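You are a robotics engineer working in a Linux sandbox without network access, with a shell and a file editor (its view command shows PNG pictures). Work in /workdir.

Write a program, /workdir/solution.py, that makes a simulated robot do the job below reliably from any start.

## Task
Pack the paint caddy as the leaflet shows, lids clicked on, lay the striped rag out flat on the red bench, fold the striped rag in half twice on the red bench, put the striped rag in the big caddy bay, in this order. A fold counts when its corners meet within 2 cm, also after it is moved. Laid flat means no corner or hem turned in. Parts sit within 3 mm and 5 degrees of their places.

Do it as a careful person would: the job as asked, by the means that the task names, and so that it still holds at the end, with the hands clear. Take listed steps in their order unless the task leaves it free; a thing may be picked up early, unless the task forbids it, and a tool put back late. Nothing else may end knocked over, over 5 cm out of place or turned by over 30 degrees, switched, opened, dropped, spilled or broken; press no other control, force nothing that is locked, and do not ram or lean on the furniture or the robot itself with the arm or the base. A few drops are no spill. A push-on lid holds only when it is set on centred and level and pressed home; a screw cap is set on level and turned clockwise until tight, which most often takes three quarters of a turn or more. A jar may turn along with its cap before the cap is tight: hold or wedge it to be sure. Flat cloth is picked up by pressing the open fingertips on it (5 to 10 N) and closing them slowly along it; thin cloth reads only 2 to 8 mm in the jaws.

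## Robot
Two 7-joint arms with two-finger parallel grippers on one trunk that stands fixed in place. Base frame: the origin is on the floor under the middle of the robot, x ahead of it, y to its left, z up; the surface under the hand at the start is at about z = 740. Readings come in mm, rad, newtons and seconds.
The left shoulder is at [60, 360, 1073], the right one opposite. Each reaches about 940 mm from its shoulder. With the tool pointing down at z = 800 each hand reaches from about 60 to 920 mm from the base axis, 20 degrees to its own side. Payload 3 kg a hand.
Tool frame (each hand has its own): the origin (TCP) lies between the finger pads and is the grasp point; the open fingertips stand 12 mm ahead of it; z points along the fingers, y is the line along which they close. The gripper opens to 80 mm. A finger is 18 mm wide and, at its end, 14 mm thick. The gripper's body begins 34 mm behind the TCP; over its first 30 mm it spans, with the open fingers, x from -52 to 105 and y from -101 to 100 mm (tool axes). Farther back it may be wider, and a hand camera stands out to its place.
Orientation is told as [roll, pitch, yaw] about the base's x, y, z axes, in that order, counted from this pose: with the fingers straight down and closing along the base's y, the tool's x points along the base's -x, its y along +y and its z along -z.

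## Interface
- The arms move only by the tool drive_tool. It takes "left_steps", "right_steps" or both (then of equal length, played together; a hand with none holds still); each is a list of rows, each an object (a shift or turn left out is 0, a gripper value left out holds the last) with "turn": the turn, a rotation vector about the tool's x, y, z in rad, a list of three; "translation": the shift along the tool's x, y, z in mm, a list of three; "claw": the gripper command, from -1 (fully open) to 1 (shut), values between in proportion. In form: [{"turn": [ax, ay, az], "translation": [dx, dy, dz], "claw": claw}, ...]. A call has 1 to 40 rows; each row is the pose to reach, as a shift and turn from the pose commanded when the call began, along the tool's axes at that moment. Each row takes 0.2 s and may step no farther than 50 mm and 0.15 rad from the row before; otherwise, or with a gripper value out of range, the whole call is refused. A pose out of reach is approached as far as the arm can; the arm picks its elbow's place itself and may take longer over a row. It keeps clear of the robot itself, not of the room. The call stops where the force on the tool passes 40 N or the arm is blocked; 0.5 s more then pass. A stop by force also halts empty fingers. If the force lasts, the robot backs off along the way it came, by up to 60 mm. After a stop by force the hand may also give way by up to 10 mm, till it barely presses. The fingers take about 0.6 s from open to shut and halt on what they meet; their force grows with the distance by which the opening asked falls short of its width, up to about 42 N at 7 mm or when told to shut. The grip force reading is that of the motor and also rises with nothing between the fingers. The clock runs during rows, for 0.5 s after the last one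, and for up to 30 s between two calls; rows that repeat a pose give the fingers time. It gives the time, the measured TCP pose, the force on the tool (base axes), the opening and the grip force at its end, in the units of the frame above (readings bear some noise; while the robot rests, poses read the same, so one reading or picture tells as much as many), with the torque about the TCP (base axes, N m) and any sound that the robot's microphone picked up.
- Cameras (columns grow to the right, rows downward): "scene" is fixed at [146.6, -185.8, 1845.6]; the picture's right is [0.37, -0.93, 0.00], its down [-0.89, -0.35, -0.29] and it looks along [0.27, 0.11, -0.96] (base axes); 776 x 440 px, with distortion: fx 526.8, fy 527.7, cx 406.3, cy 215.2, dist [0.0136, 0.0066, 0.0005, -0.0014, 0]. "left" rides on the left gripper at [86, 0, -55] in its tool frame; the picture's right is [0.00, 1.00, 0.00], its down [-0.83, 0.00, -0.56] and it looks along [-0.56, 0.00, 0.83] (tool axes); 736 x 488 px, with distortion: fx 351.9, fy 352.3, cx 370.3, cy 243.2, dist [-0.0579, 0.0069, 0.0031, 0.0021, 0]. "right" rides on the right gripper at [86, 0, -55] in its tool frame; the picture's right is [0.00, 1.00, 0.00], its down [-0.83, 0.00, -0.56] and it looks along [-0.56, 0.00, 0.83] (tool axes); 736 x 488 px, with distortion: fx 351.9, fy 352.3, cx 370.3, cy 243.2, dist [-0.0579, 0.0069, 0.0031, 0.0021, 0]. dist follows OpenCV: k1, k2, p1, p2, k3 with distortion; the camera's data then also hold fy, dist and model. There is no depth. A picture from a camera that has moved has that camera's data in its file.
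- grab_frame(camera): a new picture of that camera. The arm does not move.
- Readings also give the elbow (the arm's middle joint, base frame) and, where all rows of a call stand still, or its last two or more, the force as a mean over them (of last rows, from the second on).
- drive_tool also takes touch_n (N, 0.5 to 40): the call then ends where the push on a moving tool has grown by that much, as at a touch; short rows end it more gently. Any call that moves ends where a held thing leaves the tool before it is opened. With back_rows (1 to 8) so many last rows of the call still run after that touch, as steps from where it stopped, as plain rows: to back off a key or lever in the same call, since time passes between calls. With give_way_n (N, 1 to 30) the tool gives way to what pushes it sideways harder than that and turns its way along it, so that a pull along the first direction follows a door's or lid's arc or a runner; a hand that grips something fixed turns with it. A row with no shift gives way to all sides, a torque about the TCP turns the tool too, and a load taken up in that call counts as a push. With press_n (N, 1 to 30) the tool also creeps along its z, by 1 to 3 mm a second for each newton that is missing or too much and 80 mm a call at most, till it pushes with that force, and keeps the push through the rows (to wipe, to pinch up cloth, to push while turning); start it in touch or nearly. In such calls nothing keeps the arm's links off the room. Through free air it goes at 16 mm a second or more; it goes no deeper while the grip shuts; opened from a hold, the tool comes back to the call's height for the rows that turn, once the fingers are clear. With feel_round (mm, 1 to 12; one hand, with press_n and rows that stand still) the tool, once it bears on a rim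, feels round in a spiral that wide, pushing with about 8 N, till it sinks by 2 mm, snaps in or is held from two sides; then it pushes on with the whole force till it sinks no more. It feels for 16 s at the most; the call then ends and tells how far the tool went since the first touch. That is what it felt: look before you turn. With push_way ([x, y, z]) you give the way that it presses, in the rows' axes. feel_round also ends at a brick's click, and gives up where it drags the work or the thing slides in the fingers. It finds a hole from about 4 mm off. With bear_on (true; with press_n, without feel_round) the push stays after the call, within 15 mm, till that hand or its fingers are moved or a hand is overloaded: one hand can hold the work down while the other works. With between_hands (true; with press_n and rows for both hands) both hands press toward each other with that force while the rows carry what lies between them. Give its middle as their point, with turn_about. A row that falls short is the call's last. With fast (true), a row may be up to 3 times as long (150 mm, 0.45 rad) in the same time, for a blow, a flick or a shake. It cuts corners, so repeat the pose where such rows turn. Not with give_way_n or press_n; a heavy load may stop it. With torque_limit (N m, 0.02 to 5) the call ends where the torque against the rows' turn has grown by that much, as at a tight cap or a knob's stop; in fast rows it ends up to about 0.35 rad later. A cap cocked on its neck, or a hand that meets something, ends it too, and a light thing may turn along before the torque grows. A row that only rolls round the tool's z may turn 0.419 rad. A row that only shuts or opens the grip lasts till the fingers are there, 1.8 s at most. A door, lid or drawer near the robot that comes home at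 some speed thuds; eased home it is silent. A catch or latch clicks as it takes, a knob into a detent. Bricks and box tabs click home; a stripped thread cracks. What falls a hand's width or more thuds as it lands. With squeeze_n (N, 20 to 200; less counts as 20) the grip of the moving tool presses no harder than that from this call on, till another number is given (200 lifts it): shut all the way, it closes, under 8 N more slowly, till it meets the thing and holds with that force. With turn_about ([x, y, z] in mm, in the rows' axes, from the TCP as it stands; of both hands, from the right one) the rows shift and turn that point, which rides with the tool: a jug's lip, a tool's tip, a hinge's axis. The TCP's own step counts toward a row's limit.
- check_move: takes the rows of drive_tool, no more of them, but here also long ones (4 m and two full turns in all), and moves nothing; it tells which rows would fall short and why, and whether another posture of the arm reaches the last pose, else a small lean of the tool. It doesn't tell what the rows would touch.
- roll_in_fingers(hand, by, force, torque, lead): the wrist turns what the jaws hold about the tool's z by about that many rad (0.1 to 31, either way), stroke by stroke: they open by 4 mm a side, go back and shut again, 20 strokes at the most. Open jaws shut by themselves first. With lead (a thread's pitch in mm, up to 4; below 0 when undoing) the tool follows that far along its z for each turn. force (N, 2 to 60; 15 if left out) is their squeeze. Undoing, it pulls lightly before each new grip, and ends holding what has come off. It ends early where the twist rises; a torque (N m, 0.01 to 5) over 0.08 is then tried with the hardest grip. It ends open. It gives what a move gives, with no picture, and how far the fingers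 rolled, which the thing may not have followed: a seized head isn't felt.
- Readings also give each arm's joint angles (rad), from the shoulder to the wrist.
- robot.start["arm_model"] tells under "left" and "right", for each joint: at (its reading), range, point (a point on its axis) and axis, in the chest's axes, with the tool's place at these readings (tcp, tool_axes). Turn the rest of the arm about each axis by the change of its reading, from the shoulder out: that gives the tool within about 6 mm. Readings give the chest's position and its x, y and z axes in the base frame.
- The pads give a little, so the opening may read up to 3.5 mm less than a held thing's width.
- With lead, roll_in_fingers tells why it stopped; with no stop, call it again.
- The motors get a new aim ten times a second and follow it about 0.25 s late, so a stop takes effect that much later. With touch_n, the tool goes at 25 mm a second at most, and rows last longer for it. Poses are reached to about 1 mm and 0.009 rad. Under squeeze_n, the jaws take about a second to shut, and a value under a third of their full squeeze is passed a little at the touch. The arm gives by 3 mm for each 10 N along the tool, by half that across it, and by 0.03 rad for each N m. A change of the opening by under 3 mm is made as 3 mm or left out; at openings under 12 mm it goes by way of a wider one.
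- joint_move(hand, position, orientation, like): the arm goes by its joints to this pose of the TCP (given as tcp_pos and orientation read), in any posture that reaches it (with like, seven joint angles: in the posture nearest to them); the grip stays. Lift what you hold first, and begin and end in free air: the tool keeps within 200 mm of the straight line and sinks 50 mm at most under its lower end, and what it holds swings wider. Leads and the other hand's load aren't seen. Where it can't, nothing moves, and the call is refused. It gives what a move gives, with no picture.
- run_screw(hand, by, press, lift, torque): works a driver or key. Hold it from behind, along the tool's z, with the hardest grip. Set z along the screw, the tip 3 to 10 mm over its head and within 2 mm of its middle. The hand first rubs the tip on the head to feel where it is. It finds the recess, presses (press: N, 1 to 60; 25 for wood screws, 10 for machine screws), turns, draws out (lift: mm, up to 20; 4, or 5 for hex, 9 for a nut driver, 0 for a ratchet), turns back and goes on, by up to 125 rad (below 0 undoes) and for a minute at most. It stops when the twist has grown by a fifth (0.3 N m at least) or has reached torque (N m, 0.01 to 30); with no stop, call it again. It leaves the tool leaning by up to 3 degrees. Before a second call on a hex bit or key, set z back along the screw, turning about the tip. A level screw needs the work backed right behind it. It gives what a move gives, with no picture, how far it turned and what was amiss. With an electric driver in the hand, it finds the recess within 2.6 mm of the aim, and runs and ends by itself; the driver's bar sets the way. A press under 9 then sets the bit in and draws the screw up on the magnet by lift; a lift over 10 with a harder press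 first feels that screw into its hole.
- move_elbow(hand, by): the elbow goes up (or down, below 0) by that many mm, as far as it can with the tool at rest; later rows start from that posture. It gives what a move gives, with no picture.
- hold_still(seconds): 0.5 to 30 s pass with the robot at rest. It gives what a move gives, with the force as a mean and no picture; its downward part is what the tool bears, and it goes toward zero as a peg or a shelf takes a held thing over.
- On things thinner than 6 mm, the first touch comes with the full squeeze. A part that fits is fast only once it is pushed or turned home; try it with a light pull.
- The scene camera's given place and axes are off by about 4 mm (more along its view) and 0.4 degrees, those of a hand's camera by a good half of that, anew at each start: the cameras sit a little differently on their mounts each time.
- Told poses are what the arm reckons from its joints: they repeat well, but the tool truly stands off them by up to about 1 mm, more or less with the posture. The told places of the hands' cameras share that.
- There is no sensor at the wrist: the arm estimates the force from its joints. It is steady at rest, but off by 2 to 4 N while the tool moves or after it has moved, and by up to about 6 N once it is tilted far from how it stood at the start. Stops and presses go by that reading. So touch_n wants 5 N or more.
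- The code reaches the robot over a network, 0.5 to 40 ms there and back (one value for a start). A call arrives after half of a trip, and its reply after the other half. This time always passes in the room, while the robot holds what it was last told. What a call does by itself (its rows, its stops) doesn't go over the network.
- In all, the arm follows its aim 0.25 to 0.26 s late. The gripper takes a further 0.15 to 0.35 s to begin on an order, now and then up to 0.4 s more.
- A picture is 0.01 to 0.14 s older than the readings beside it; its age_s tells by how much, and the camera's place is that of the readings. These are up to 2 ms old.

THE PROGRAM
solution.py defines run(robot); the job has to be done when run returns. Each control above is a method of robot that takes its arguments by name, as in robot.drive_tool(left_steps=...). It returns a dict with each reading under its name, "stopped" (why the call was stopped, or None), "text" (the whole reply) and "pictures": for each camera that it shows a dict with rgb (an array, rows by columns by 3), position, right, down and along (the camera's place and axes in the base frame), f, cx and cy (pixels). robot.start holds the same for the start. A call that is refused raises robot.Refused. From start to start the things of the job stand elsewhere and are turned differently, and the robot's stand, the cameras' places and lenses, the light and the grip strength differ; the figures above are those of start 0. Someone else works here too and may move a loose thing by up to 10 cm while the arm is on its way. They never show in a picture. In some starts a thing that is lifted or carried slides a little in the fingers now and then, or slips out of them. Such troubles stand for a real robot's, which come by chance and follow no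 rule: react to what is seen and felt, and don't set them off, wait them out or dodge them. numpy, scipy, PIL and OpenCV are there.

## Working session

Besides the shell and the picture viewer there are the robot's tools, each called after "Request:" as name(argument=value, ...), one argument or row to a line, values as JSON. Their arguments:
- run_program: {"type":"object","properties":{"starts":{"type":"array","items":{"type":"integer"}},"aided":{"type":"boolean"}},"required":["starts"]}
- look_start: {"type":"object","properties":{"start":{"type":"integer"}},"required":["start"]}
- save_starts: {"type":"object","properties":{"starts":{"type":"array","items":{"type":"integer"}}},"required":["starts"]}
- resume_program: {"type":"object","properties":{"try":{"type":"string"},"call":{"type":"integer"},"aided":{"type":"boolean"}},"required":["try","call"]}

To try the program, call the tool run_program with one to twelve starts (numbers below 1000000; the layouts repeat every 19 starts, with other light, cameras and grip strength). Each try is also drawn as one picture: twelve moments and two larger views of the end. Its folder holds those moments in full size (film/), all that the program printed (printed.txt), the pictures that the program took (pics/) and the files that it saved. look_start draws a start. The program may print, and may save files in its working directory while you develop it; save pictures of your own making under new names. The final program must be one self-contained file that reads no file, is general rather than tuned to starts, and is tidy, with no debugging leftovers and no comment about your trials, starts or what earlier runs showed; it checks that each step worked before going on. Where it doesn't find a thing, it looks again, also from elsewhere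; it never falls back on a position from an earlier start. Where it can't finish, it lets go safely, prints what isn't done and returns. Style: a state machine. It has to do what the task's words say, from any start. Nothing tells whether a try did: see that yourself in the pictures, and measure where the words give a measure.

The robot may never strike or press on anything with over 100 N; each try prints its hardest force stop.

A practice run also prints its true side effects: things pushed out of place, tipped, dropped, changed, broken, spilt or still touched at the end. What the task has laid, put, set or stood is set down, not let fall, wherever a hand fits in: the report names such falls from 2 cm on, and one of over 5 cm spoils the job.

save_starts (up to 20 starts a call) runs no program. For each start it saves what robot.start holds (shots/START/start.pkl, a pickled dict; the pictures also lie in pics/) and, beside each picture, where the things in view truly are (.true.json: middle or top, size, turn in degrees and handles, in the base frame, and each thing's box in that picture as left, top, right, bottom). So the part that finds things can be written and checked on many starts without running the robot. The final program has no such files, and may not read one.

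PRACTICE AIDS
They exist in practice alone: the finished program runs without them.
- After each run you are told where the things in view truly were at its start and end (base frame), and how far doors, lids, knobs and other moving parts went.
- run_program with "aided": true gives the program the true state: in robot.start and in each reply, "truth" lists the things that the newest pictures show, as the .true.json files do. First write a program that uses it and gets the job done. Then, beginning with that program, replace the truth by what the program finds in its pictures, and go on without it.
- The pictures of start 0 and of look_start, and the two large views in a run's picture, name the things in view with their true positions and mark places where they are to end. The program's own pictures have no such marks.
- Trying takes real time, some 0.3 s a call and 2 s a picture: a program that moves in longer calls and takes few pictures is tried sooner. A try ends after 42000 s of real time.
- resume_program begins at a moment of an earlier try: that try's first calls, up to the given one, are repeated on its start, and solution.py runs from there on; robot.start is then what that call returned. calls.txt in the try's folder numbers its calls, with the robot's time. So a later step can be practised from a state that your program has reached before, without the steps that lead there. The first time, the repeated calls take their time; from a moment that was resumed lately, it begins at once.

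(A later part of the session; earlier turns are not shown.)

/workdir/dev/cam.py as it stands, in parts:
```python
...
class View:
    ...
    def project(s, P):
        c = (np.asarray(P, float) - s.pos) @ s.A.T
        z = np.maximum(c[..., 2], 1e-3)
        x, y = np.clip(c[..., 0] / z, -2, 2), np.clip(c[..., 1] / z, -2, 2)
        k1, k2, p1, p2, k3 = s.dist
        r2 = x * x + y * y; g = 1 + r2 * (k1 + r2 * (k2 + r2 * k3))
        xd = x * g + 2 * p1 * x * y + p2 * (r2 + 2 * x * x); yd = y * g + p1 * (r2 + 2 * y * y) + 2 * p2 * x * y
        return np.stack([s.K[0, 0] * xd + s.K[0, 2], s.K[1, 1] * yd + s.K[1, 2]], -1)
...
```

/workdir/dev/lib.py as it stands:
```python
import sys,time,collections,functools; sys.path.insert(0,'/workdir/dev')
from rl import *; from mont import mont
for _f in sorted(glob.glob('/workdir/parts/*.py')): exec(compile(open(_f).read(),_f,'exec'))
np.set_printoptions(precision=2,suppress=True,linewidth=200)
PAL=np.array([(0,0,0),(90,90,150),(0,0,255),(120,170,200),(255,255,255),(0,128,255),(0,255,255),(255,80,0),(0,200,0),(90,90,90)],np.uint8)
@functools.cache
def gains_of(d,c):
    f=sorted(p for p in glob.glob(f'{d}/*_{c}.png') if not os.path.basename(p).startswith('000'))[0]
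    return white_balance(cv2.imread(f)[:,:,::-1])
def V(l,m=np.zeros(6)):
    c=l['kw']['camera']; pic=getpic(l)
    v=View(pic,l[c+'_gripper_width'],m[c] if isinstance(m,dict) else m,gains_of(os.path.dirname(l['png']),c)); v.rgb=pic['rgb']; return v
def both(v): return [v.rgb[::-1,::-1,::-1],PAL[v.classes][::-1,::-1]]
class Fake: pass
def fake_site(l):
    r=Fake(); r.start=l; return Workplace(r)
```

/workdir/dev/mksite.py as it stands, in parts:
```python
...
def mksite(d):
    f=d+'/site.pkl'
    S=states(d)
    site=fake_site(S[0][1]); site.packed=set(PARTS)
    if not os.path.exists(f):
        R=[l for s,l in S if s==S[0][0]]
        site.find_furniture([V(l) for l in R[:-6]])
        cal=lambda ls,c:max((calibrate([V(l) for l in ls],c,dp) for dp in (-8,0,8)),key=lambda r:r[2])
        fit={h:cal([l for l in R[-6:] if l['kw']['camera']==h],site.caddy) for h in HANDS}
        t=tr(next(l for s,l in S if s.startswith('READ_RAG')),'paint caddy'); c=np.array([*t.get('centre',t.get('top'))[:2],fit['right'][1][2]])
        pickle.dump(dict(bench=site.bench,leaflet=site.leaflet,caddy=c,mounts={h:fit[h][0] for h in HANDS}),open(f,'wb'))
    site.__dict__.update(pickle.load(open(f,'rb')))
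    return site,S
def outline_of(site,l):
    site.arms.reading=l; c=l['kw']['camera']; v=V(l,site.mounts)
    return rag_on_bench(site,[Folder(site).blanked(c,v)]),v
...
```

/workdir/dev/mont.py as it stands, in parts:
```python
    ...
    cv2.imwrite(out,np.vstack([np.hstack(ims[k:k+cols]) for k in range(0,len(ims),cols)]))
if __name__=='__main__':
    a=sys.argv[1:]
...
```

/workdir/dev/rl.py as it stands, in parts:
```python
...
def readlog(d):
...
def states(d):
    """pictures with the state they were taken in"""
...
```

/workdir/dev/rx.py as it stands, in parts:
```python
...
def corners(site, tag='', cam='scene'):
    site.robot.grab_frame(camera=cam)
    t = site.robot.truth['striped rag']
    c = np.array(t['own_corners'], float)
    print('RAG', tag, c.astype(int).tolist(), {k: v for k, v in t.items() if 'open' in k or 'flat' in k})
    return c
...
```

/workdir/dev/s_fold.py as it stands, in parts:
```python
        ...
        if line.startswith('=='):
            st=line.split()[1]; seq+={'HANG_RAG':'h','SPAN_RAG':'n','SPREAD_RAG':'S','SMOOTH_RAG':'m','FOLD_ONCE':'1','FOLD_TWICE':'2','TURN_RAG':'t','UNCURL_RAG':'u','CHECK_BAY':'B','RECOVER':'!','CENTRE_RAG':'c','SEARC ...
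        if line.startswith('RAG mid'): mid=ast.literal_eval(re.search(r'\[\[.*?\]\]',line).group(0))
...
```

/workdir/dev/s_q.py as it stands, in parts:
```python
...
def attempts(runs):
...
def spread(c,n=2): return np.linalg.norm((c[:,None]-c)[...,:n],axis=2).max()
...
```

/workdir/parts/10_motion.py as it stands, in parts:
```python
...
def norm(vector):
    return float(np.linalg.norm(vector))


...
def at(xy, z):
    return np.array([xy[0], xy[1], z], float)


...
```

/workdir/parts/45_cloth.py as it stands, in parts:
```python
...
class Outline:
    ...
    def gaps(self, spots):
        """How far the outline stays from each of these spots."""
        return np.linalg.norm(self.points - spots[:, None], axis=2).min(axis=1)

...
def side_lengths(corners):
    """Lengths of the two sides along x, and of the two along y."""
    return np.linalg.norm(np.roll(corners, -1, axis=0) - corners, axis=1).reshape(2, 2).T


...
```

```bash
cd /workdir/dev; python3 - <<'E'
from rl import *
L=readlog('/workdir/runs/041_start148')
for l in L[::-1]:
    t=[t for t in l.get('truth') or [] if t['name']=='striped rag']
    if t: print(t[0]); break
E
cat ../parts/20_sight.py | sed -n 1,200p
```

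```text
{'name': 'striped rag', 'centre': [618.0, -132.0, 751.0], 'corners': [[514.0, -56.0, 763.0], [508.0, -203.0, 747.0], [719.0, -207.0, 758.0], [727.0, -59.0, 747.0]], 'top_z': 766.0, 'own_corners': [[727.0, -59.0, 747.0], [715.0, -60.0, 750.0], [717.0, -65.0, 749.0], [718.0, -73.0, 766.0]], 'lies_open': 0.26}


# ---------------------------------------------------------------- pictures

BENCH_Z = 740.0
UNKNOWN, BENCH, RED, WOOD, WHITE, ORANGE, YELLOW, BLUE, GREEN, HIDDEN = range(10)
PAINTS = {"green": GREEN, "blue": BLUE, "yellow": YELLOW, "orange": ORANGE}
BENCH_COLOUR = np.array([1.575, 1.0, 0.91])
CAMERA_PLACE = np.array([86.0, 0.0, -55.0])
CAMERA_AXES = np.array([[0, 1, 0], [-0.8266, 0, -0.5628], [-0.5628, 0, 0.8266]])


def votes(good, bad=-1.0):
    """Score for each class of pixel: 1 for the good ones, 0 where nothing can be seen."""
    table = np.full(HIDDEN + 1, bad, np.float32)
    table[list(good)] = 1.0
    table[HIDDEN] = 0.0
    return table


def white_balance(rgb):
    """Gains that take a camera's colour cast out, from a picture that shows mostly the bench."""
    colours = cv2.blur(np.asarray(rgb, np.float32) / 255, (5, 5))
    hue, saturation, _ = cv2.split(cv2.cvtColor(colours, cv2.COLOR_RGB2HSV))
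    reddish = ((hue > 335) | (hue < 18)) & (saturation > 0.25)
    if reddish.mean() < 0.1:
        return np.ones(3)
    gains = BENCH_COLOUR / np.median(colours[reddish], axis=0)
    return np.clip(gains / gains[1], 0.8, 1.25)


class View:
    """A picture of a hand's camera with its geometry, each pixel classed by its colour."""

    def __init__(self, picture, opening, mount, gains):
        self.smooth = cv2.GaussianBlur((np.asarray(picture["rgb"]) * gains / 255).astype(np.float32), (0, 0), 0.8)
        u, _, vt = np.linalg.svd(np.array([picture[k] for k in ("right", "down", "along")], float))
        self.told = np.array(picture["position"], float), u @ vt
        self.lens = np.array([[picture["f"], 0, picture["cx"]],
                              [0, picture.get("fy", picture["f"]), picture["cy"]], [0, 0, 1.0]])
        self.distortion = np.array(picture.get("dist", np.zeros(5)), float)
        self.remount(mount)
        self.classes = self._classify()
        self._hide_fingers(opening)

    def remount(self, mount):
        """Correct the told pose by a shift and a turn of the camera on its mount."""
        place, axes = self.told
        self.place = place + mount[:3] @ axes
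        self.axes = turned(mount[3:]) @ axes

    def _classify(self):
        hue, saturation, value = cv2.split(cv2.cvtColor(self.smooth, cv2.COLOR_RGB2HSV))
        hue = (hue + 60) % 360 - 60
        reddish = (hue > -25) & (hue < 15) & (saturation > 0.2)
        bench_hue, bench_saturation = 9.0, 0.43
        if reddish.mean() > 0.08:
            bench_hue, bench_saturation = np.median(hue[reddish]), np.median(saturation[reddish])
        warm = np.clip(bench_hue + 5.5, 12.5, 17.0)
        classes = np.full(hue.shape, UNKNOWN, np.uint8)
        classes[(hue > -25) & (hue <= warm + 3)] = BENCH
        classes[(hue > -25) & (hue <= warm) & (saturation > min(bench_saturation + 0.1, 0.56))] = RED
        classes[(hue > 26) & (hue < 62)] = WOOD
        classes[(hue > warm) & (hue < 29) & (saturation > 0.4)] = ORANGE
        classes[(hue > 38) & (hue < 68) & (saturation > np.clip(0.47 - 0.012 * (hue - 42), 0.33, 1))] = YELLOW
        classes[saturation < 0.2] = WHITE
        classes[(hue >= 68) & (hue < 170) & (saturation > 0.13)] = GREEN
        classes[(hue > 190) & (hue < 245) & (saturation > 0.2)] = BLUE
        classes[value < 0.09] = UNKNOWN
        return classes

    def _hide_fingers(self, opening):
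        pad = [(-2, 14), (16, 14), (16, -10), (-2, -10)]
        shank = [(3, -8), (16, 14), (29, -34), (29, -45), (8, -45)]
        for side in (-1, 1):
            for outline in (pad, shank):
                points = np.array([(x, side * (opening / 2 + y), z) for y, z in outline for x in (-12, 12)])
                pixels = self._pixels((points - CAMERA_PLACE) @ CAMERA_AXES.T)
                hull = cv2.convexHull(pixels.round().astype(np.int32))
                cv2.fillConvexPoly(self.classes, hull, HIDDEN)
                cv2.polylines(self.classes, [hull], True, HIDDEN, 10)

    def hide(self, points):
        """Leave out of account the part of the picture that these points span."""
        cv2.fillConvexPoly(self.classes, cv2.convexHull(self.project(points).round().astype(np.int32)), HIDDEN)

    def _pixels(self, local):
        depth = np.maximum(local[..., 2], np.linalg.norm(local[..., :2], axis=-1) / 3 + 1e-6)
        x, y = local[..., 0] / depth, local[..., 1] / depth
        k1, k2, p1, p2, k3 = self.distortion
        r2 = x * x + y * y
        gain = 1 + r2 * (k1 + r2 * (k2 + r2 * k3))
        bent = np.stack([x * gain + 2 * p1 * x * y + p2 * (r2 + 2 * x * x),
                         y * gain + 2 * p2 * x * y + p1 * (r2 + 2 * y * y)], -1)
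        return bent * np.diag(self.lens)[:2] + self.lens[:2, 2]

    def project(self, points):
        return self._pixels((np.asarray(points, float) - self.place) @ self.axes.T)

    def rays(self, pixels):
        pixels = np.asarray(pixels, float).reshape(-1, 1, 2)
        flat = cv2.undistortPoints(pixels, self.lens, self.distortion).reshape(-1, 2)
        return np.column_stack([flat, np.ones(len(flat))]) @ self.axes

    def onto(self, pixels, z):
        """Where the rays of these pixels pass the height z."""
        rays = self.rays(pixels)
        return self.place + rays * ((z - self.place[2]) / rays[:, 2])[:, None]

    def classes_at(self, points):
        column, row = np.moveaxis(self.project(points).round().astype(int), -1, 0)
        rows, columns = self.classes.shape
        inside = (column >= 0) & (column < columns) & (row >= 0) & (row < rows)
        found = self.classes[row.clip(0, rows - 1), column.clip(0, columns - 1)]
        return np.where(inside, found, HIDDEN).astype(np.uint8)

    def colours_at(self, points):
        """Colours at a two-dimensional array of points."""
        return cv2.remap(self.smooth, self.project(points).astype(np.float32), None, cv2.INTER_LINEAR)

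    def edges_near(self, points, normals, reach):
        """The sharpest change of colour along the normal of each point, and whether there is one."""
        offsets = np.linspace(-reach, reach, 25)
        lines = points[:, None] + normals[:, None] * offsets[:, None]
        colours = np.log(self.colours_at(lines) + 0.03)
        slope = np.linalg.norm(ndimage.gaussian_filter1d(colours, 1.2, axis=1, order=1, mode="nearest"), axis=2)
        peak = slope.argmax(axis=1).clip(1, len(offsets) - 2)
        before, top, after = (slope[np.arange(len(points)), peak + k] for k in (-1, 0, 1))
        found = (self.classes_at(lines) != HIDDEN).all(axis=1) & (peak > 2) & (peak < len(offsets) - 3)
        found &= top / (offsets[1] - offsets[0]) > 0.05
        fine = peak + 0.5 * (after - before) / np.maximum(2 * top - before - after, 1e-6)
        return points + normals * np.interp(fine, np.arange(len(offsets)), offsets)[:, None], found


class Grid:
    """Square cells over the bench; the first index runs along x, the second along y."""

    def __init__(self, middle, reach, cell):
        self.cell = cell
        self.half = int(math.ceil(reach / cell))
        self.origin = np.asarray(middle, float)[:2] - self.half * cell
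        self.xy = self.origin + cell * np.moveaxis(np.indices((2 * self.half + 1,) * 2), 0, -1)

    def level(self, z):
        return np.dstack([self.xy, np.full(self.xy.shape[:2], float(z))])

    def read(self, cells, xy):
        index = np.round((np.asarray(xy)[..., :2] - self.origin) / self.cell).astype(int)
        index = index.clip(0, 2 * self.half)
        return cells[index[..., 0], index[..., 1]]


def placed(pose, points):
    """Points of a thing's own frame in the base frame, for its pose (x, y, yaw)."""
    points = np.array(points, float)
    cos, sin = heading(pose[2])
    points[..., :2] = points[..., :2] @ np.array([[cos, sin], [-sin, cos]]) + pose[:2]
    return points


def within(pose, points):
    """Points of the base frame in the frame of a thing at this pose (x, y, yaw)."""
    points = np.array(points, float)
    points[..., :2] -= pose[:2]
    return placed(np.array([0.0, 0.0, -pose[2]]), points)


def patch(x0, x1, y0, y1, nx, ny):
    return np.array([(x, y) for x in np.linspace(x0, x1, nx) for y in np.linspace(y0, y1, ny)])


def border(half_x, half_y, count):
    return np.vstack([patch(-half_x, half_x, -half_y, half_y, *n) for n in ((count, 2), (2, count))])


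def match_pattern(views, pattern, z, middle, reach, yaws, cell):
    """Best pose (x, y, yaw) of a flat pattern of (points, votes, weight), and its score up to 1."""
    margin = int(max(np.linalg.norm(points, axis=1).max() for points, _, _ in pattern) / cell) + 2
    grid = Grid(middle, reach + margin * cell, cell)
    seen = np.array([view.classes_at(grid.level(z)) for view in views])
    shown = np.maximum((seen != HIDDEN).sum(axis=0), 1).astype(np.float32)
    size = len(shown) - 2 * margin
    whole = sum(weight for _, _, weight in pattern)
    layers = [table[seen].sum(axis=0) / shown * (weight / whole / len(points)) for points, table, weight in pattern]
    best = None, -1e9
    for yaw in yaws:
        total = np.zeros((size, size), np.float32)
        for (points, _, _), layer in zip(pattern, layers):
            for i, j in np.round(placed(np.array([0, 0, yaw]), points) / cell).astype(int) + margin:
                total += layer[i:i + size, j:j + size]
        total = cv2.GaussianBlur(total, (0, 0), 0.7)
        i, j = np.unravel_index(total.argmax(), total.shape)
        if total[i, j] > best[1]:
            best = np.array([*grid.xy[i + margin, j + margin], yaw]), float(total[i, j])
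    return best


def find_pattern(views, pattern, z, middle, reach):
    """Search for a flat pattern at any turn, first coarsely, then finely."""
    pose, _ = match_pattern(views, pattern, z, middle, reach, np.radians(np.arange(-180, 180, 4)), 4.0)
```

```bash
cd /workdir/dev; cat mont.py; cat > v_f1.py <<'E'
from mksite import *
import re
def f1pics(d):
    S=states(d); out=[]; cur=None; last=''
    for s,l in S:
        if s.startswith('FOLD_ONCE'):
            if s!=last: cur=[]; out.append(cur)
            cur.append(l)
        last=s
    return out
if __name__=='__main__':
    ims=[]
    for a in sys.argv[2:]:
        s,k,h=a.split('.'); P=[l for l in f1pics(f'/workdir/data/{sys.argv[1]}_start{s}')[int(k)-1] if l['kw']['camera'][0]==h]
        print(a,[l['n'] for l in P])
        row=[]
        for l in (P[0],P[1],P[-3],P[-2],P[-1]):
            im=cv2.imread(l['png'])[::-1,::-1][20:400,170:570].copy(); cv2.putText(im,f"{a} {l['n']}",(5,20),0,0.6,(0,255,255),2); row.append(im)
        ims.append(np.hstack(row))
    cv2.imwrite('/workdir/view/f1.png',np.vstack(ims))
E
python3 v_f1.py 041 137.2.r 140.2.r 145.2.l 135.2.l
```

```text
import sys,cv2,numpy as np,os
def mont(files,out,cols=2,scale=1.0,rot=False):
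    ims=[]
    for f in files:
        im=cv2.imread(f) if isinstance(f,str) else f
        if rot: im=im[::-1,::-1].copy()
        im=cv2.resize(im,None,fx=scale,fy=scale,interpolation=cv2.INTER_AREA if scale<1 else cv2.INTER_CUBIC)
        if isinstance(f,str): cv2.putText(im,'/'.join(f.split('/')[1:2]+f.split('/')[-1:])[:-4],(4,14),0,0.45,(0,255,255),1)
        ims.append(im)
    h=max(i.shape[0] for i in ims);w=max(i.shape[1] for i in ims)
    ims=[cv2.copyMakeBorder(i,0,h-i.shape[0],0,w-i.shape[1],0) for i in ims]
    while len(ims)%cols: ims.append(ims[0]*0)
    cv2.imwrite(out,np.vstack([np.hstack(ims[k:k+cols]) for k in range(0,len(ims),cols)]))
if __name__=='__main__':
    a=sys.argv[1:]
    mont(a[4:],a[0],int(a[1]),float(a[2]),a[3]=='r')
137.2.r [891, 895, 897, 900, 904, 909]
140.2.r [786, 790, 792, 795, 799, 804]
145.2.l [839, 843, 845, 848, 852, 857]
135.2.l [862, 866, 868, 871, 875, 880]
```

View /workdir/view/f1.png

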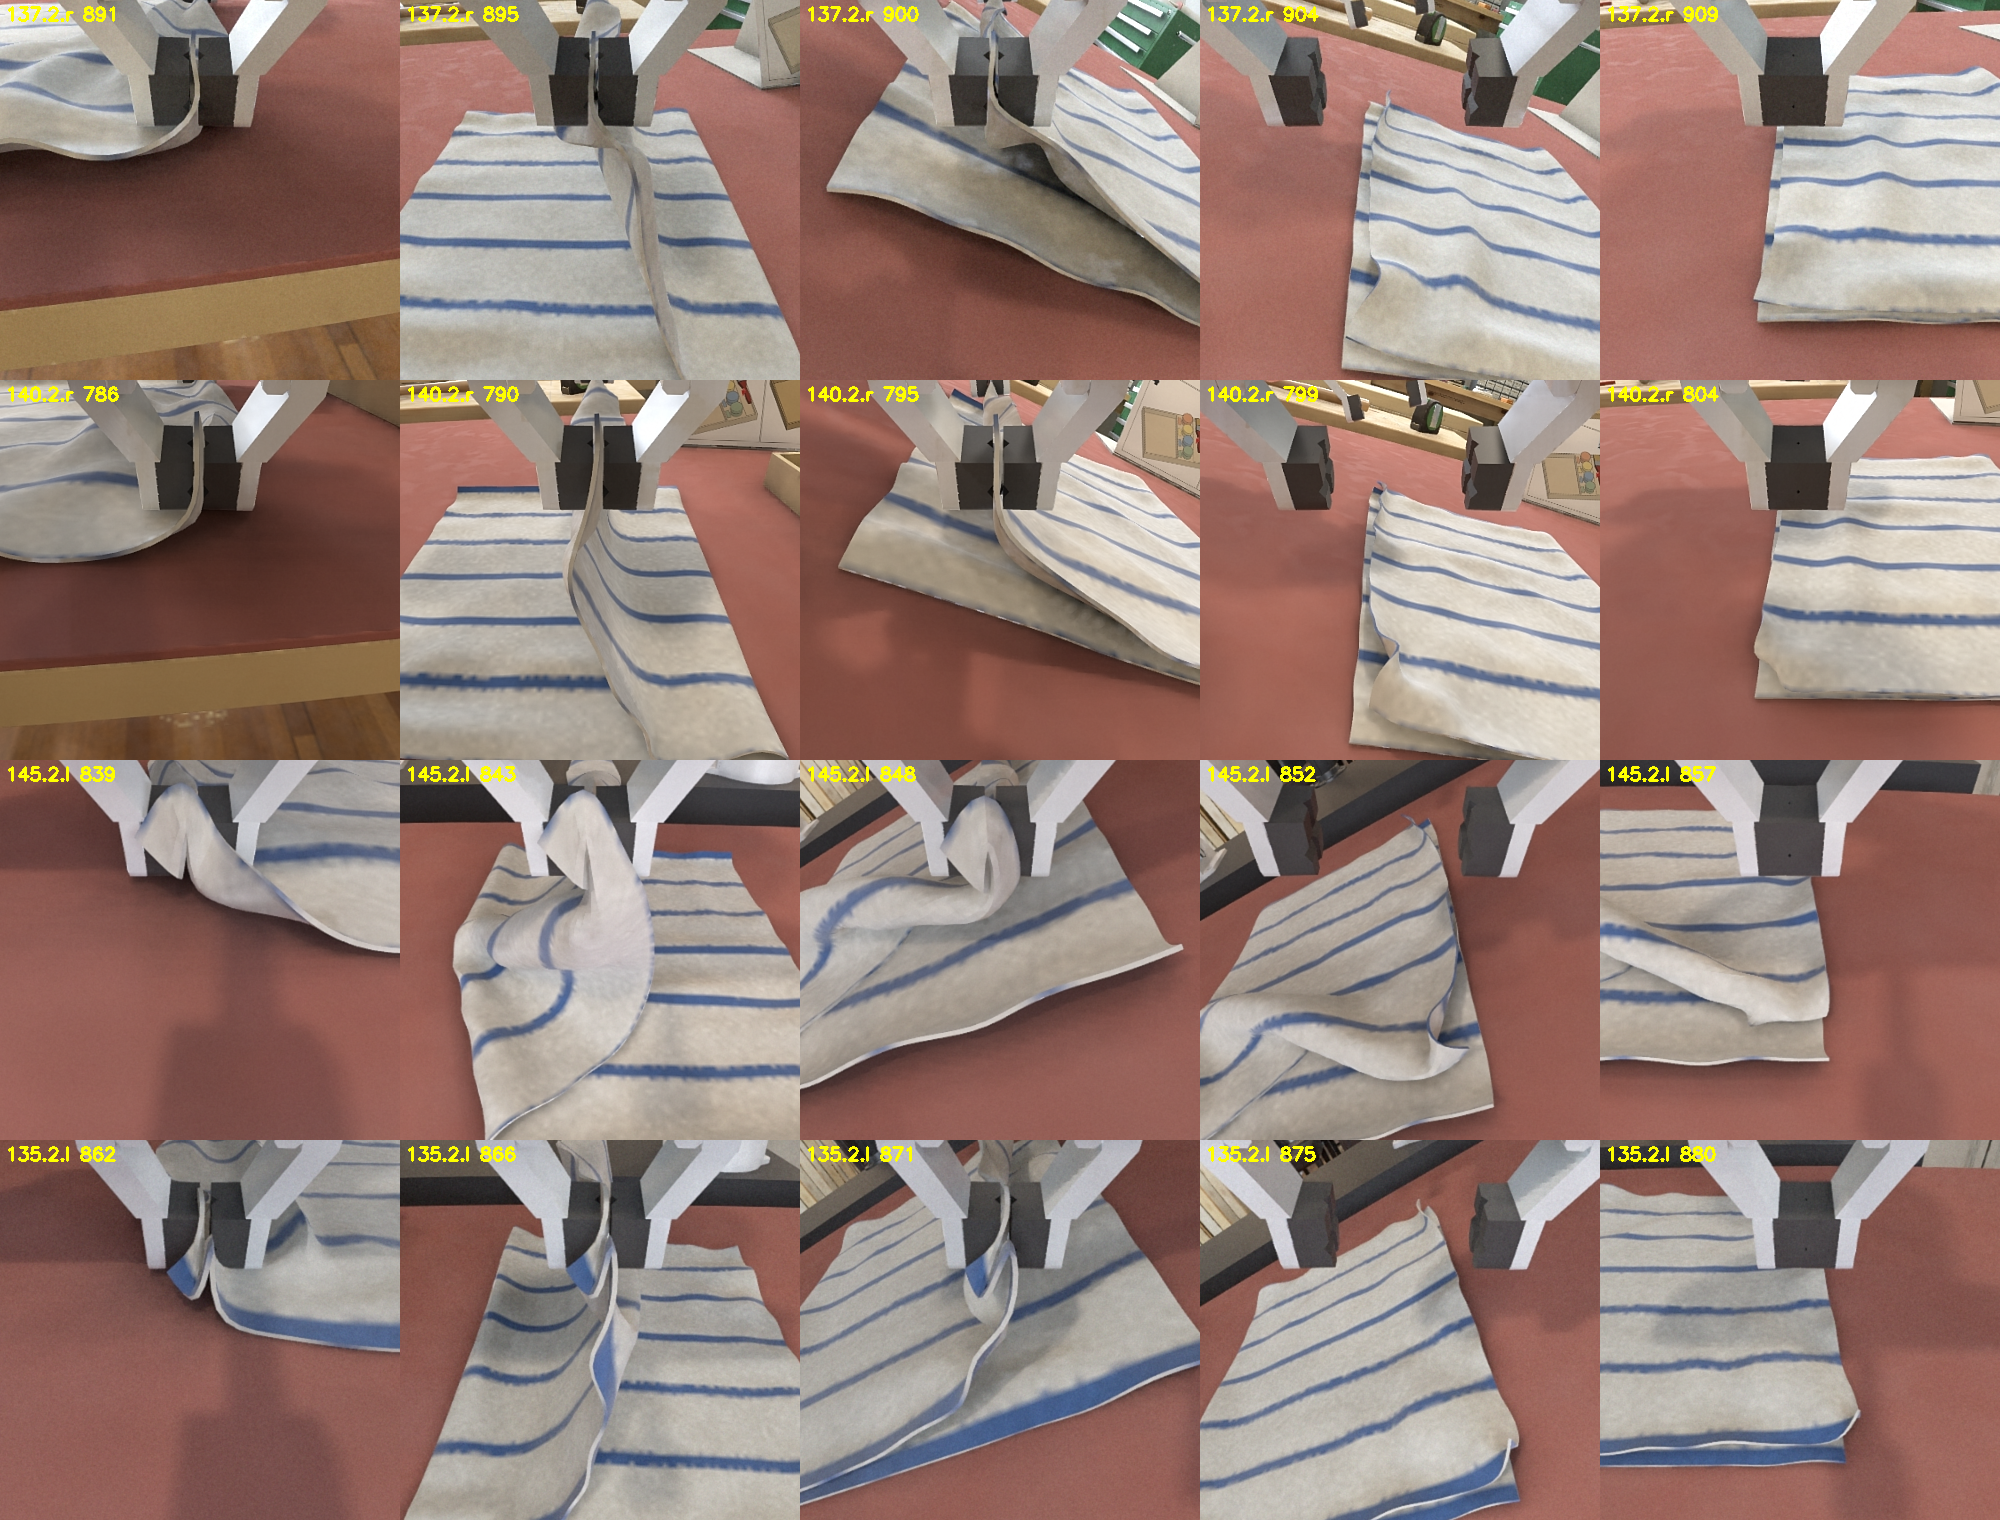

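```bash
cd /workdir/dev; cat > s_face.py <<'E'
from s_q import *
I=lambda a:' '.join('%4d'%v for v in np.ravel(a))
for A in attempts(sys.argv[1:]):
    if 'stroked1' not in A or A['t0'] is None: continue
    t=A['t0']; face=np.sign(np.cross(t[1]-t[0],t[2]-t[1])[2]); c=A['stroked1']; o=A['order']
    sd=[np.linalg.norm((t[o[a]]-t[o[b]])[:2]) for a,b in((0,1),(3,2),(1,2),(0,3))]
    e=max(abs(np.r_[(c[1]-c[0])[:2],(c[2]-c[3])[:2]]))
    s=f"{A['run']} {A['s']:>3}.{A['k']} face {face:2.0f} order {o} z {I(t[o,2]-740)} sides {I(sd)} near {I((c[1]-c[0])[:2])} far {I((c[2]-c[3])[:2])} {'ok ' if e<10 else 'BAD'}"
    if 'stroked2' in A: s+=f" F2 {spread(A['stroked2']):3.0f}"
    print(s)
E
python3 s_face.py 034 041
```

```text
034  78.1 face -1 order [2 1 0 3] z    1    1   11    2 sides  429  432  281  293 near   15    4 far  -14  -19 BAD F2  27
034  78.2 face -1 order [2 1 0 3] z    2    7    1   10 sides  431  429  289  288 near   10    4 far  -11  -13 BAD F2  14
034  91.1 face -1 order [2 1 0 3] z    1   11    5    1 sides  426  433  288  290 near    5   -9 far   -6  -16 BAD F2  16
034  96.1 face  1 order [1 2 3 0] z   11    4   14    2 sides  433  430  286  287 near   -1   -2 far   -3   -9 ok  F2  13
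034  96.2 face  1 order [3 0 1 2] z   20    1   17    6 sides  427  423  288  268 near   -2   -5 far   -7   -7 ok  F2  12
034  96.3 face  1 order [3 0 1 2] z   21    3    8    6 sides  427  424  292  267 near    7  -12 far   -4  -14 BAD F2  13
034  96.4 face -1 order [2 1 0 3] z    8   12    7    1 sides  426  430  290  285 near   12   -5 far  -14  -14 BAD F2  16
034 104.1 face -1 order [2 1 0 3] z    5    1   10   11 sides  430  429  290  289 near   12  -12 far   -6  -11 BAD F2  10
034 104.2 face -1 order [0 3 2 1] z    2   10   10    1 sides  429  418  283  266 near    3   -5 far  -25   20 BAD F2  30
034 104.3 face  1 order [1 2 3 0] z    9    4   26    7 sides  409  414  278  265 near  -15  -22 far    7   -3 BAD F2  24
034 114.1 face  1 order [1 2 3 0] z   10    1   11   10 sides  427  422  292  284 near    0  -14 far   -4   -6 BAD F2  16
034 114.2 face -1 order [2 1 0 3] z    4    4    2    1 sides  432  432  278  288 near    9    1 far   -9  -10 BAD F2  19
034 114.3 face  1 order [1 2 3 0] z   10    1   18    5 sides  425  421  287  284 near   -4   -9 far    0  -17 BAD
034 114.4 face  1 order [3 0 1 2] z   16    1   20   10 sides  428  419  283  275 near    0    5 far    0    0 ok  F2  14
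034 117.1 face -1 order [0 3 2 1] z    2    1    1    1 sides  429  435  290  293 near   10   -7 far   -3   -8 BAD F2  10
034 117.2 face -1 order [2 1 0 3] z    1    1   11    8 sides  430  436  291  292 near   14  -13 far   -7  -12 BAD F2  19
034 119.1 face  1 order [3 0 1 2] z    1   10   11    1 sides  430  428  288  292 near    2  -10 far   -2   -8 BAD F2  11
034 119.2 face  1 order [1 2 3 0] z    7    1    1   12 sides  435  395  261  290 near    9   -8 far   -5  -17 BAD F2  22
034 120.1 face  1 order [1 2 3 0] z    1    1   11    3 sides  412  424  291  272 near  -12  -24 far   -3   -4 BAD F2  39
034 120.3 face  1 order [1 2 3 0] z    1    1    1    2 sides  429  424  287  289 near    2  -12 far   -3  -16 BAD F2  12
034 120.4 face -1 order [0 3 2 1] z   10    4    3    1 sides  430  423  297  274 near    4   -4 far   -4   11 BAD F2  24
034 120.5 face  1 order [3 0 1 2] z    2    3   14    1 sides  425  403  279  290 near   12   10 far   21   -3 BAD
034 122.1 face  1 order [3 0 1 2] z    1    2    1    4 sides  416  415  277  278 near  -14  -29 far   -3  -22 BAD
034 125.1 face -1 order [2 1 0 3] z    2   12   15    3 sides  433  424  281  294 near   -1   -1 far   -7  -32 BAD F2  29
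034 125.2 face -1 order [2 1 0 3] z    1    1   11    4 sides  428  429  290  287 near    3   -7 far   -7   -5 ok  F2  11
034 127.1 face  1 order [3 0 1 2] z   18    4   10   10 sides  426  433  286  285 near    1   -9 far   -2  -11 BAD F2   9
034 127.2 face -1 order [0 3 2 1] z    8    1    8   10 sides  426  430  291  284 near   23   -6 far   -4  -11 BAD F2  19
034 127.3 face -1 order [0 3 2 1] z    7    1    7    5 sides  427  433  286  287 near    8    1 far   -1   -1 ok  F2  13
034 130.1 face -1 order [0 3 2 1] z    1    7    7    9 sides  430  422  278  290 near    2   -5 far  -12  -18 BAD F2  28
034 130.2 face  1 order [3 0 1 2] z    1    8   10   10 sides  429  435  289  286 near    4  -12 far   -3  -11 BAD F2  19
041 133.1 face -1 order [0 3 2 1] z    1   12   15   23 sides  434  425  283  275 near    6   -2 far    4   -5 ok  F2  29
041 135.1 face  1 order [1 2 3 0] z   10    9    1    1 sides  430  438  293  292 near   -3   -2 far    7   -2 ok  F2  16
041 135.2 face  1 order [1 2 3 0] z   10    5    3    4 sides  427  421  279  289 near   -3   -5 far   -5  -18 BAD F2  13
041 137.1 face  1 order [3 0 1 2] z    5    3    1   12 sides  429  420  285  286 near    3   -1 far   -3   -6 ok  F2   9
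041 137.2 face -1 order [2 1 0 3] z    1   10    1    6 sides  434  429  292  288 near   -2    8 far    6    3 ok  F2 226
041 139.1 face  1 order [3 0 1 2] z    1    2    1    1 sides  427  431  292  293 near   -3   -3 far    4   -4 ok  F2  13
041 139.2 face  1 order [3 0 1 2] z   10    4    1    7 sides  430  431  291  285 near  -22   19 far   22    1 BAD F2  44
041 139.3 face  1 order [3 0 1 2] z   13    5    1    9 sides  434  432  292  286 near   -3    9 far   21    7 BAD F2  29
041 140.1 face -1 order [2 1 0 3] z    1    6   11   10 sides  432  434  291  291 near   15   -2 far    2   -2 BAD F2  26
041 140.2 face -1 order [2 1 0 3] z    1   19   15   13 sides  424  434  268  285 near   11   16 far   -2    2 BAD F2 231
041 140.3 face -1 order [0 3 2 1] z   10   12    1   16 sides  433  424  285  282 near    2   -2 far   -2    1 ok  F2  33
041 141.1 face  1 order [1 2 3 0] z   10    7    1    1 sides  426  428  281  290 near    3   -4 far    2   -5 ok  F2  14
041 143.1 face  1 order [1 2 3 0] z    6    1   16    8 sides  433  430  283  288 near   -4   -1 far   -5   -1 ok  F2  15
041 145.1 face  1 order [1 2 3 0] z   11    6   12    4 sides  430  431  288  286 near    5   -5 far    4    0 ok  F2  12
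041 145.2 face  1 order [3 0 1 2] z   13    4   16   11 sides  432  426  285  285 near    3   -7 far    7  -35 BAD
041 145.3 face  1 order [1 2 3 0] z   17    2   18    1 sides  431  418  284  284 near   -2   -4 far   -7  -25 BAD F2  56
041 146.1 face  1 order [3 0 1 2] z   22    1   12   10 sides  425  432  286  277 near    6  -12 far    2   -8 BAD F2  25
041 146.2 face  1 order [3 0 1 2] z   16    5    8    1 sides  427  430  290  285 near    6    5 far    0    4 ok  F2  28
041 148.1 face -1 order [0 3 2 1] z    1    1    1    1 sides  428  434  290  287 near    6    4 far    1   -2 ok  F2   7
041 148.2 face -1 order [0 3 2 1] z    1    1    6    1 sides  432  433  278  294 near   18    8 far    1   -9 BAD F2  24
041 148.3 face -1 order [2 1 0 3] z    5    4    1    1 sides  425  419  282  272 near    6    0 far  -17   13 BAD F2  16
041 150.1 face  1 order [3 0 1 2] z    1    1   11   17 sides  408  429  291  267 near  -20  -18 far    1   -4 BAD
041 150.2 face -1 order [2 1 0 3] z    1    5    3   15 sides  435  429  286  282 near    2   -1 far   -3   -2 ok  F2   9
041 151.1 face  1 order [3 0 1 2] z   12    2    1    1 sides  426  424  292  281 near   10   -4 far   11   -4 BAD F2  21
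041 151.2 face  1 order [3 0 1 2] z   20    3   16    5 sides  425  429  272  278 near   -3    4 far   18  -20 BAD F2  21
```

```bash
cd /workdir/dev; cat > v_flat.py <<'E'
from mksite import *
from s_q import attempts
def flats(d):
    site,S=mksite(d); out=[]; last=''; cur=[]
    for s,l in S:
        if s.startswith('READ_RAG'):
            if s!=last: cur=[]
            cur.append(l)
        if s.startswith('FOLD_ONCE') and s!=last: out.append(cur)
        last=s
    return site,out
if __name__=='__main__':
    rows=[]
    for a in sys.argv[2:]:
        s,k=a.split('.'); site,F=flats(f'/workdir/data/{sys.argv[1]}_start{s}'); ls=[l for l in F[int(k)-1] if l['kw']['camera']=='left']; l=ls[-1]
        o,v=outline_of(site,l); q=o.corners(); c=np.array(tr(l,'striped rag')['own_corners'],float)
        c=c[[np.linalg.norm(c[:,:2]-p,axis=1).argmin() for p in q]]
        print(a,len(ls),'gaps',o.gaps(q).round(),'true off',np.linalg.norm(c[:,:2]-q,axis=1).round(),'z',c[:,2]-740,side_lengths(q).round().ravel())
        row=[]
        for p,t in zip(q,c):
            u=v.project(at(p,743)); x,y=u.round().astype(int); pad=cv2.copyMakeBorder(v.rgb[:,:,::-1],60,60,60,60,0)
            im=cv2.resize(pad[y+20:y+100,x+20:x+100],None,fx=3,fy=3,interpolation=cv2.INTER_CUBIC)
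            f=lambda w:tuple(((w-(x,y)+40.5)*3).round().astype(int).tolist())
            cv2.circle(im,f(u),3,(0,255,0),1); cv2.circle(im,f(v.project(t)),3,(0,255,255),1)
            im=im[::-1,::-1].copy(); cv2.putText(im,f"{a} z{t[2]-740:.0f}",(3,14),0,0.5,(0,255,255),1); row.append(im)
        rows.append(np.hstack(row))
    if len(rows)%2: rows.append(rows[0]*0)
    cv2.imwrite('/workdir/view/flat.png',np.vstack([np.hstack(rows[k:k+2]) for k in range(0,len(rows),2)]))
E
python3 v_flat.py 041 150.1 148.2 148.3 135.2 146.1 151.2 140.2 145.3 151.1 133.1
```

```text
150.1 1 gaps [12.  5.  1.  5.] true off [19.  1.  2. 12.] z [ 1.  1. 11. 17.] [420. 436. 294. 290.]
148.2 4 gaps [4. 8. 3. 3.] true off [2. 9. 4. 3.] z [1. 1. 6. 1.] [438. 435. 290. 296.]
148.3 3 gaps [ 1.  4. 10. 12.] true off [ 0.  5.  8. 23.] z [5. 4. 1. 1.] [430. 438. 291. 291.]
135.2 1 gaps [10.  5.  7.  1.] true off [14.  7. 11.  4.] z [10.  5.  3.  4.] [434. 432. 293. 299.]
146.1 2 gaps [7. 9. 3. 2.] true off [16.  8.  7.  5.] z [22.  1. 12. 10.] [436. 435. 296. 296.]
151.2 1 gaps [8. 5. 7. 4.] true off [16.  3. 18.  5.] z [20.  3. 16.  5.] [437. 432. 292. 294.]
140.2 1 gaps [ 3. 12.  1.  2.] true off [ 3. 25.  5.  6.] z [ 1. 19. 15. 13.] [435. 438. 295. 293.]
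145.3 1 gaps [7. 4. 1. 6.] true off [13.  2.  7.  5.] z [17.  2. 18.  1.] [435. 429. 291. 295.]
151.1 1 gaps [ 3. 10.  6.  1.] true off [ 6. 10.  6.  5.] z [12.  2.  1.  1.] [432. 426. 300. 287.]
133.1 1 gaps [3. 3. 1. 9.] true off [ 3.  5.  6. 16.] z [ 1. 12. 15. 23.] [435. 437. 295. 291.]
```

View /workdir/view/flat.png

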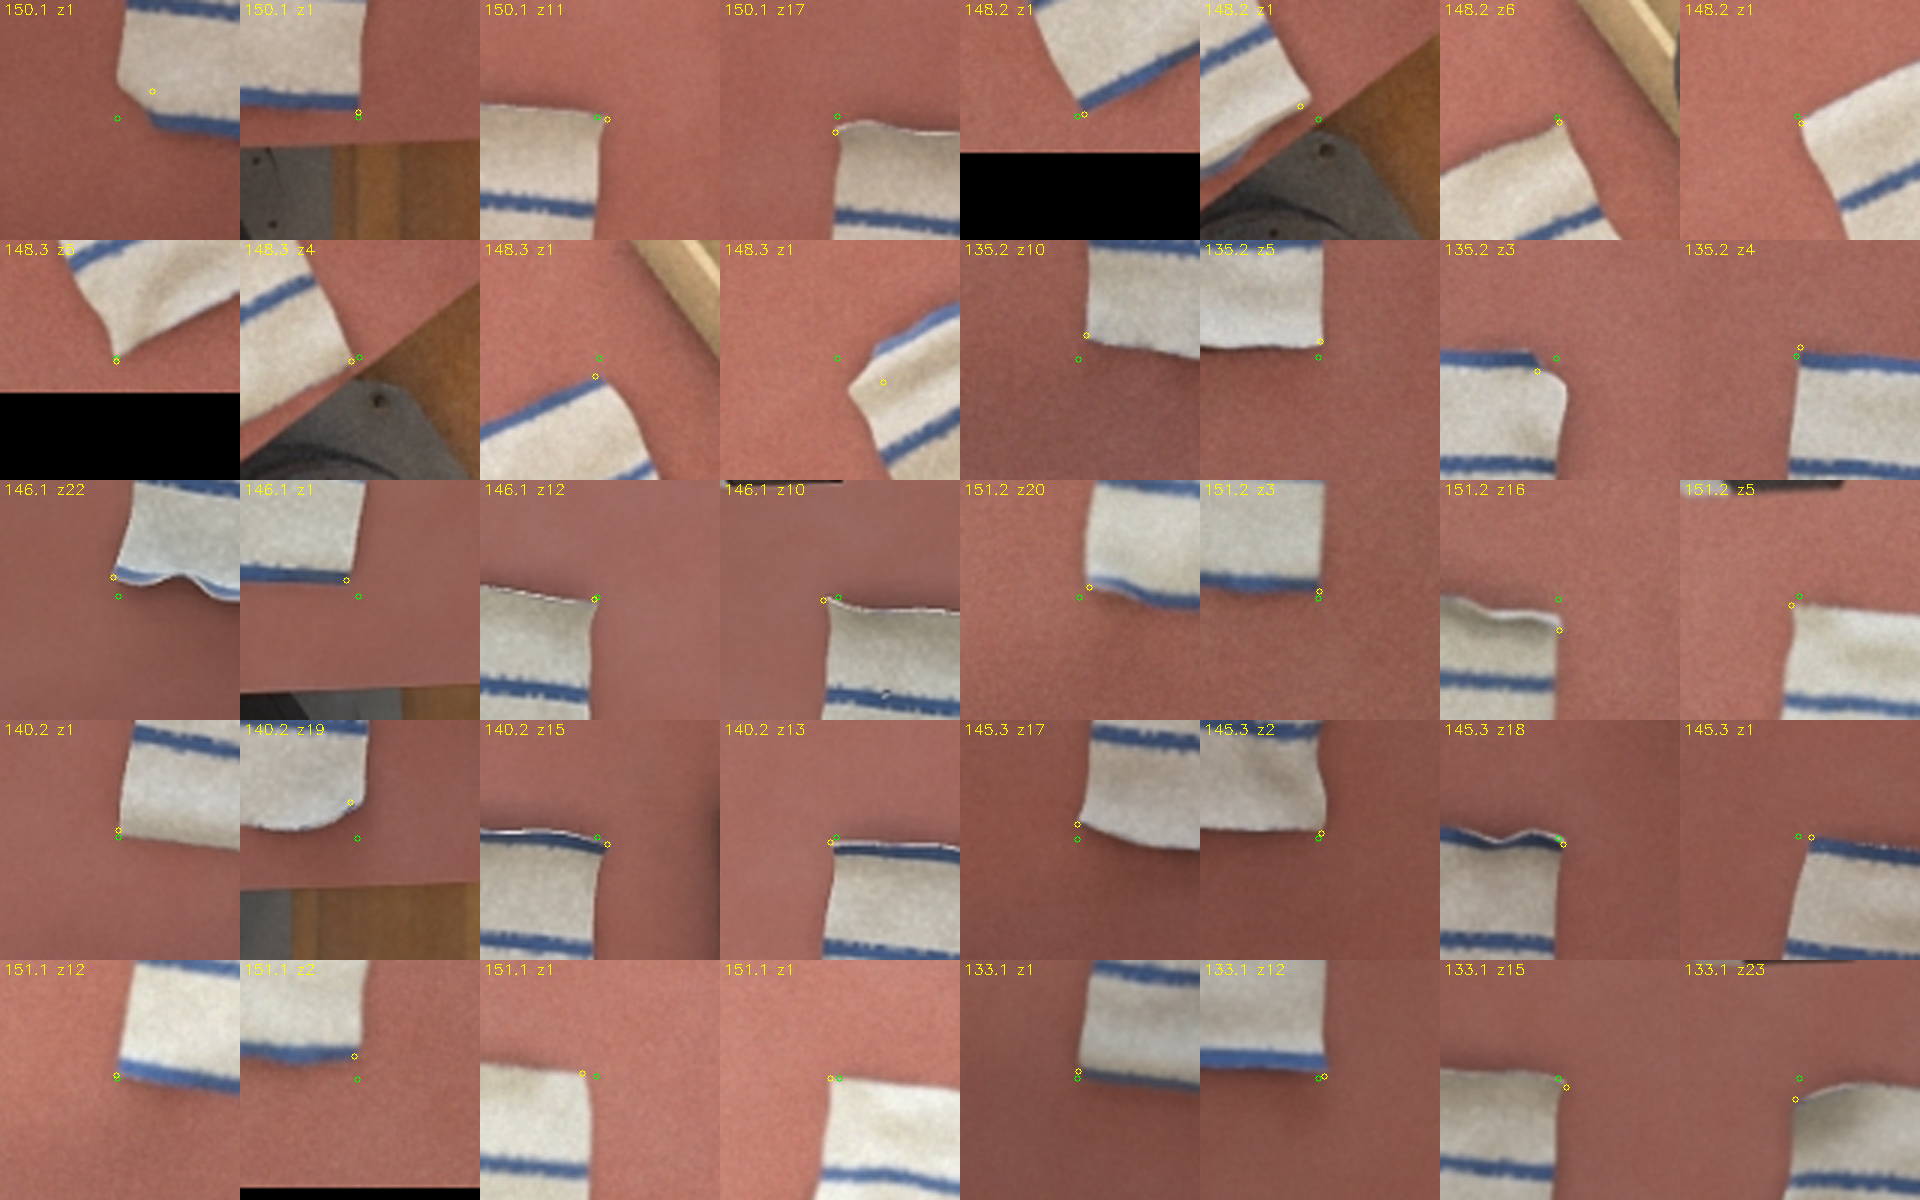

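```bash
cd /workdir; for s in 133 141 143 146 148 150 151; do grep -B3 -E "^Setback in SPREAD_RAG: a hand fell" data/041_start$s/printed.txt | grep -E "^  #.* t=" | cut -c1-420 | sed "s/^/$s /"; done | grep "out of reach"
```

```text
141   #318 t=440.2 r=2.7 L8 [489.1, 471.0, 803.4] o[0.579, 0.019, -1.698] F[-0.2, 2.6, 3.3] w40.0 R8 [439.0, 74.1, 801.6] o[-0.576, -0.018, 1.444] F[0.6, 0.8, -1.3] w39.8  ['left hand out of reach, approached as far as the arm can: row 3 (row 3: joint 6 at its end (1 is at the shoulder); short by 11.0 mm and 0.0 rad)']
141   #716 t=1077.2 r=2.6 L8 [499.7, 472.5, 798.5] o[0.58, 0.007, -1.679] F[2.8, 1.3, 3.3] w40.4 R8 [450.1, 70.2, 800.4] o[-0.578, -0.003, 1.466] F[-0.9, 1.1, 2.3] w40.0  ['left hand out of reach, approached as far as the arm can: row 2 (row 2: joint 6 at its end (1 is at the shoulder); short by 7.0 mm and 0.0 rad)', 'stops so far: 1, the hardest at 40 N']
141   #877 t=1339.5 r=1.4 L8 [486.3, 478.3, 803.6] o[0.579, 0.032, -1.709] F[1.2, 1.1, 0.9] w40.0 R8 [438.0, 70.5, 803.0] o[-0.581, -0.033, 1.431] F[-0.6, 1.1, 0.3] w40.0  ['left hand out of reach, approached as far as the arm can: row 3 (row 3: joint 6 at its end (1 is at the shoulder); short by 7.0 mm and 0.0 rad)', 'stops so far: 1, the hardest at 40 N']
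141   #965 t=1482.2 r=3.0 L8 [509.5, 484.0, 798.5] o[0.621, -0.002, -1.689] F[1.2, 0.4, 2.3] w40.0 R8 [460.2, 81.8, 800.6] o[-0.618, -0.002, 1.464] F[-1.3, 0.5, 1.3] w40.0  ['left hand out of reach, approached as far as the arm can: row 2 (row 2: joint 6 at its end (1 is at the shoulder); short by 7.0 mm and 0.0 rad)', 'stops so far: 1, the hardest at 40 N']
141   #998 t=1532.8 r=0.7 L8 [512.5, 481.4, 798.3] o[0.618, -0.005, -1.684] F[0.3, 1.1, 0.7] w39.9 R8 [459.8, 82.0, 801.0] o[-0.625, -0.006, 1.472] F[0.5, 1.6, 0.3] w39.4  ['left hand out of reach, approached as far as the arm can: row 2 (row 2: joint 6 at its end (1 is at the shoulder); short by 10.0 mm and 0.0 rad)', 'stops so far: 1, the hardest at 40 N']
141   #1304 t=2021.5 r=0.8 L8 [511.3, 487.8, 798.6] o[0.618, -0.003, -1.668] F[-0.9, 1.5, 1.4] w39.9 R8 [460.7, 77.5, 799.6] o[-0.623, 0.002, 1.466] F[-1.2, 2.2, 0.7] w39.8  ['left hand out of reach, approached as far as the arm can: row 2 (row 2: joint 6 at its end (1 is at the shoulder); short by 9.0 mm and 0.0 rad)', 'stops so far: 2, the hardest at 40 N']
141   #1412 t=2200.4 r=3.3 L8 [510.7, 483.0, 799.3] o[0.616, -0.005, -1.682] F[1.1, 1.3, 2.9] w39.9 R8 [460.8, 81.1, 798.7] o[-0.627, 0.004, 1.466] F[0.3, 1.1, 1.8] w39.9  ['left hand out of reach, approached as far as the arm can: row 2 (row 2: joint 6 at its end (1 is at the shoulder); short by 8.0 mm and 0.0 rad)', 'stops so far: 2, the hardest at 40 N']
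146   #332 t=490.2 r=0.8 L8 [488.7, 491.9, 795.4] o[0.587, 0.009, -1.684] F[2.4, 1.2, -0.8] w40.3 R8 [444.4, 119.8, 796.8] o[-0.584, -0.002, 1.454] F[1.1, 1.1, -0.1] w39.9  ['left hand out of reach, approached as far as the arm can: row 1 (row 1: joint 6 at its end (1 is at the shoulder); short by 5.0 mm and 0.0 rad)']
146   #1008 t=1710.3 r=2.3 L8 [489.9, 505.1, 797.3] o[0.621, -0.019, -1.651] F[2.2, 1.7, -1.2] w39.9 R8 [442.4, 104.0, 797.3] o[-0.614, 0.025, 1.491] F[2.0, 0.4, 0.5] w40.3  ['left hand out of reach, approached as far as the arm can: row 1 (row 1: joint 6 at its end (1 is at the shoulder); short by 5.0 mm and 0.0 rad)']
148   #355 t=537.6 r=0.5 L8 [516.6, 482.0, 796.5] o[0.612, -0.021, -1.641] F[1.6, -1.1, -0.6] w40.6 R8 [470.6, 80.4, 797.6] o[-0.613, 0.023, 1.494] F[-0.6, -1.4, -1.4] w40.2  ['left hand out of reach, approached as far as the arm can: row 1 (row 1: joint 6 at its end (1 is at the shoulder); short by 4.0 mm and 0.0 rad)']
148   #658 t=1006.9 r=0.7 L8 [489.5, 475.5, 801.4] o[0.583, -0.003, -1.671] F[1.2, -0.7, -1.6] w39.8 R8 [437.2, 72.5, 803.8] o[-0.576, 0.003, 1.464] F[1.1, -1.1, -1.0] w39.8  ['left hand out of reach, approached as far as the arm can: row 3 (row 3: joint 6 at its end (1 is at the shoulder); short by 10.0 mm and 0.0 rad)']
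148   #691 t=1056.4 r=2.5 L8 [487.2, 478.8, 801.6] o[0.585, 0.005, -1.679] F[1.2, -1.2, -0.3] w40.2 R8 [436.5, 67.1, 803.4] o[-0.583, -0.009, 1.468] F[0.1, -2.3, -1.8] w40.6  ['left hand out of reach, approached as far as the arm can: row 3 (row 3: joint 6 at its end (1 is at the shoulder); short by 7.0 mm and 0.0 rad)']
```

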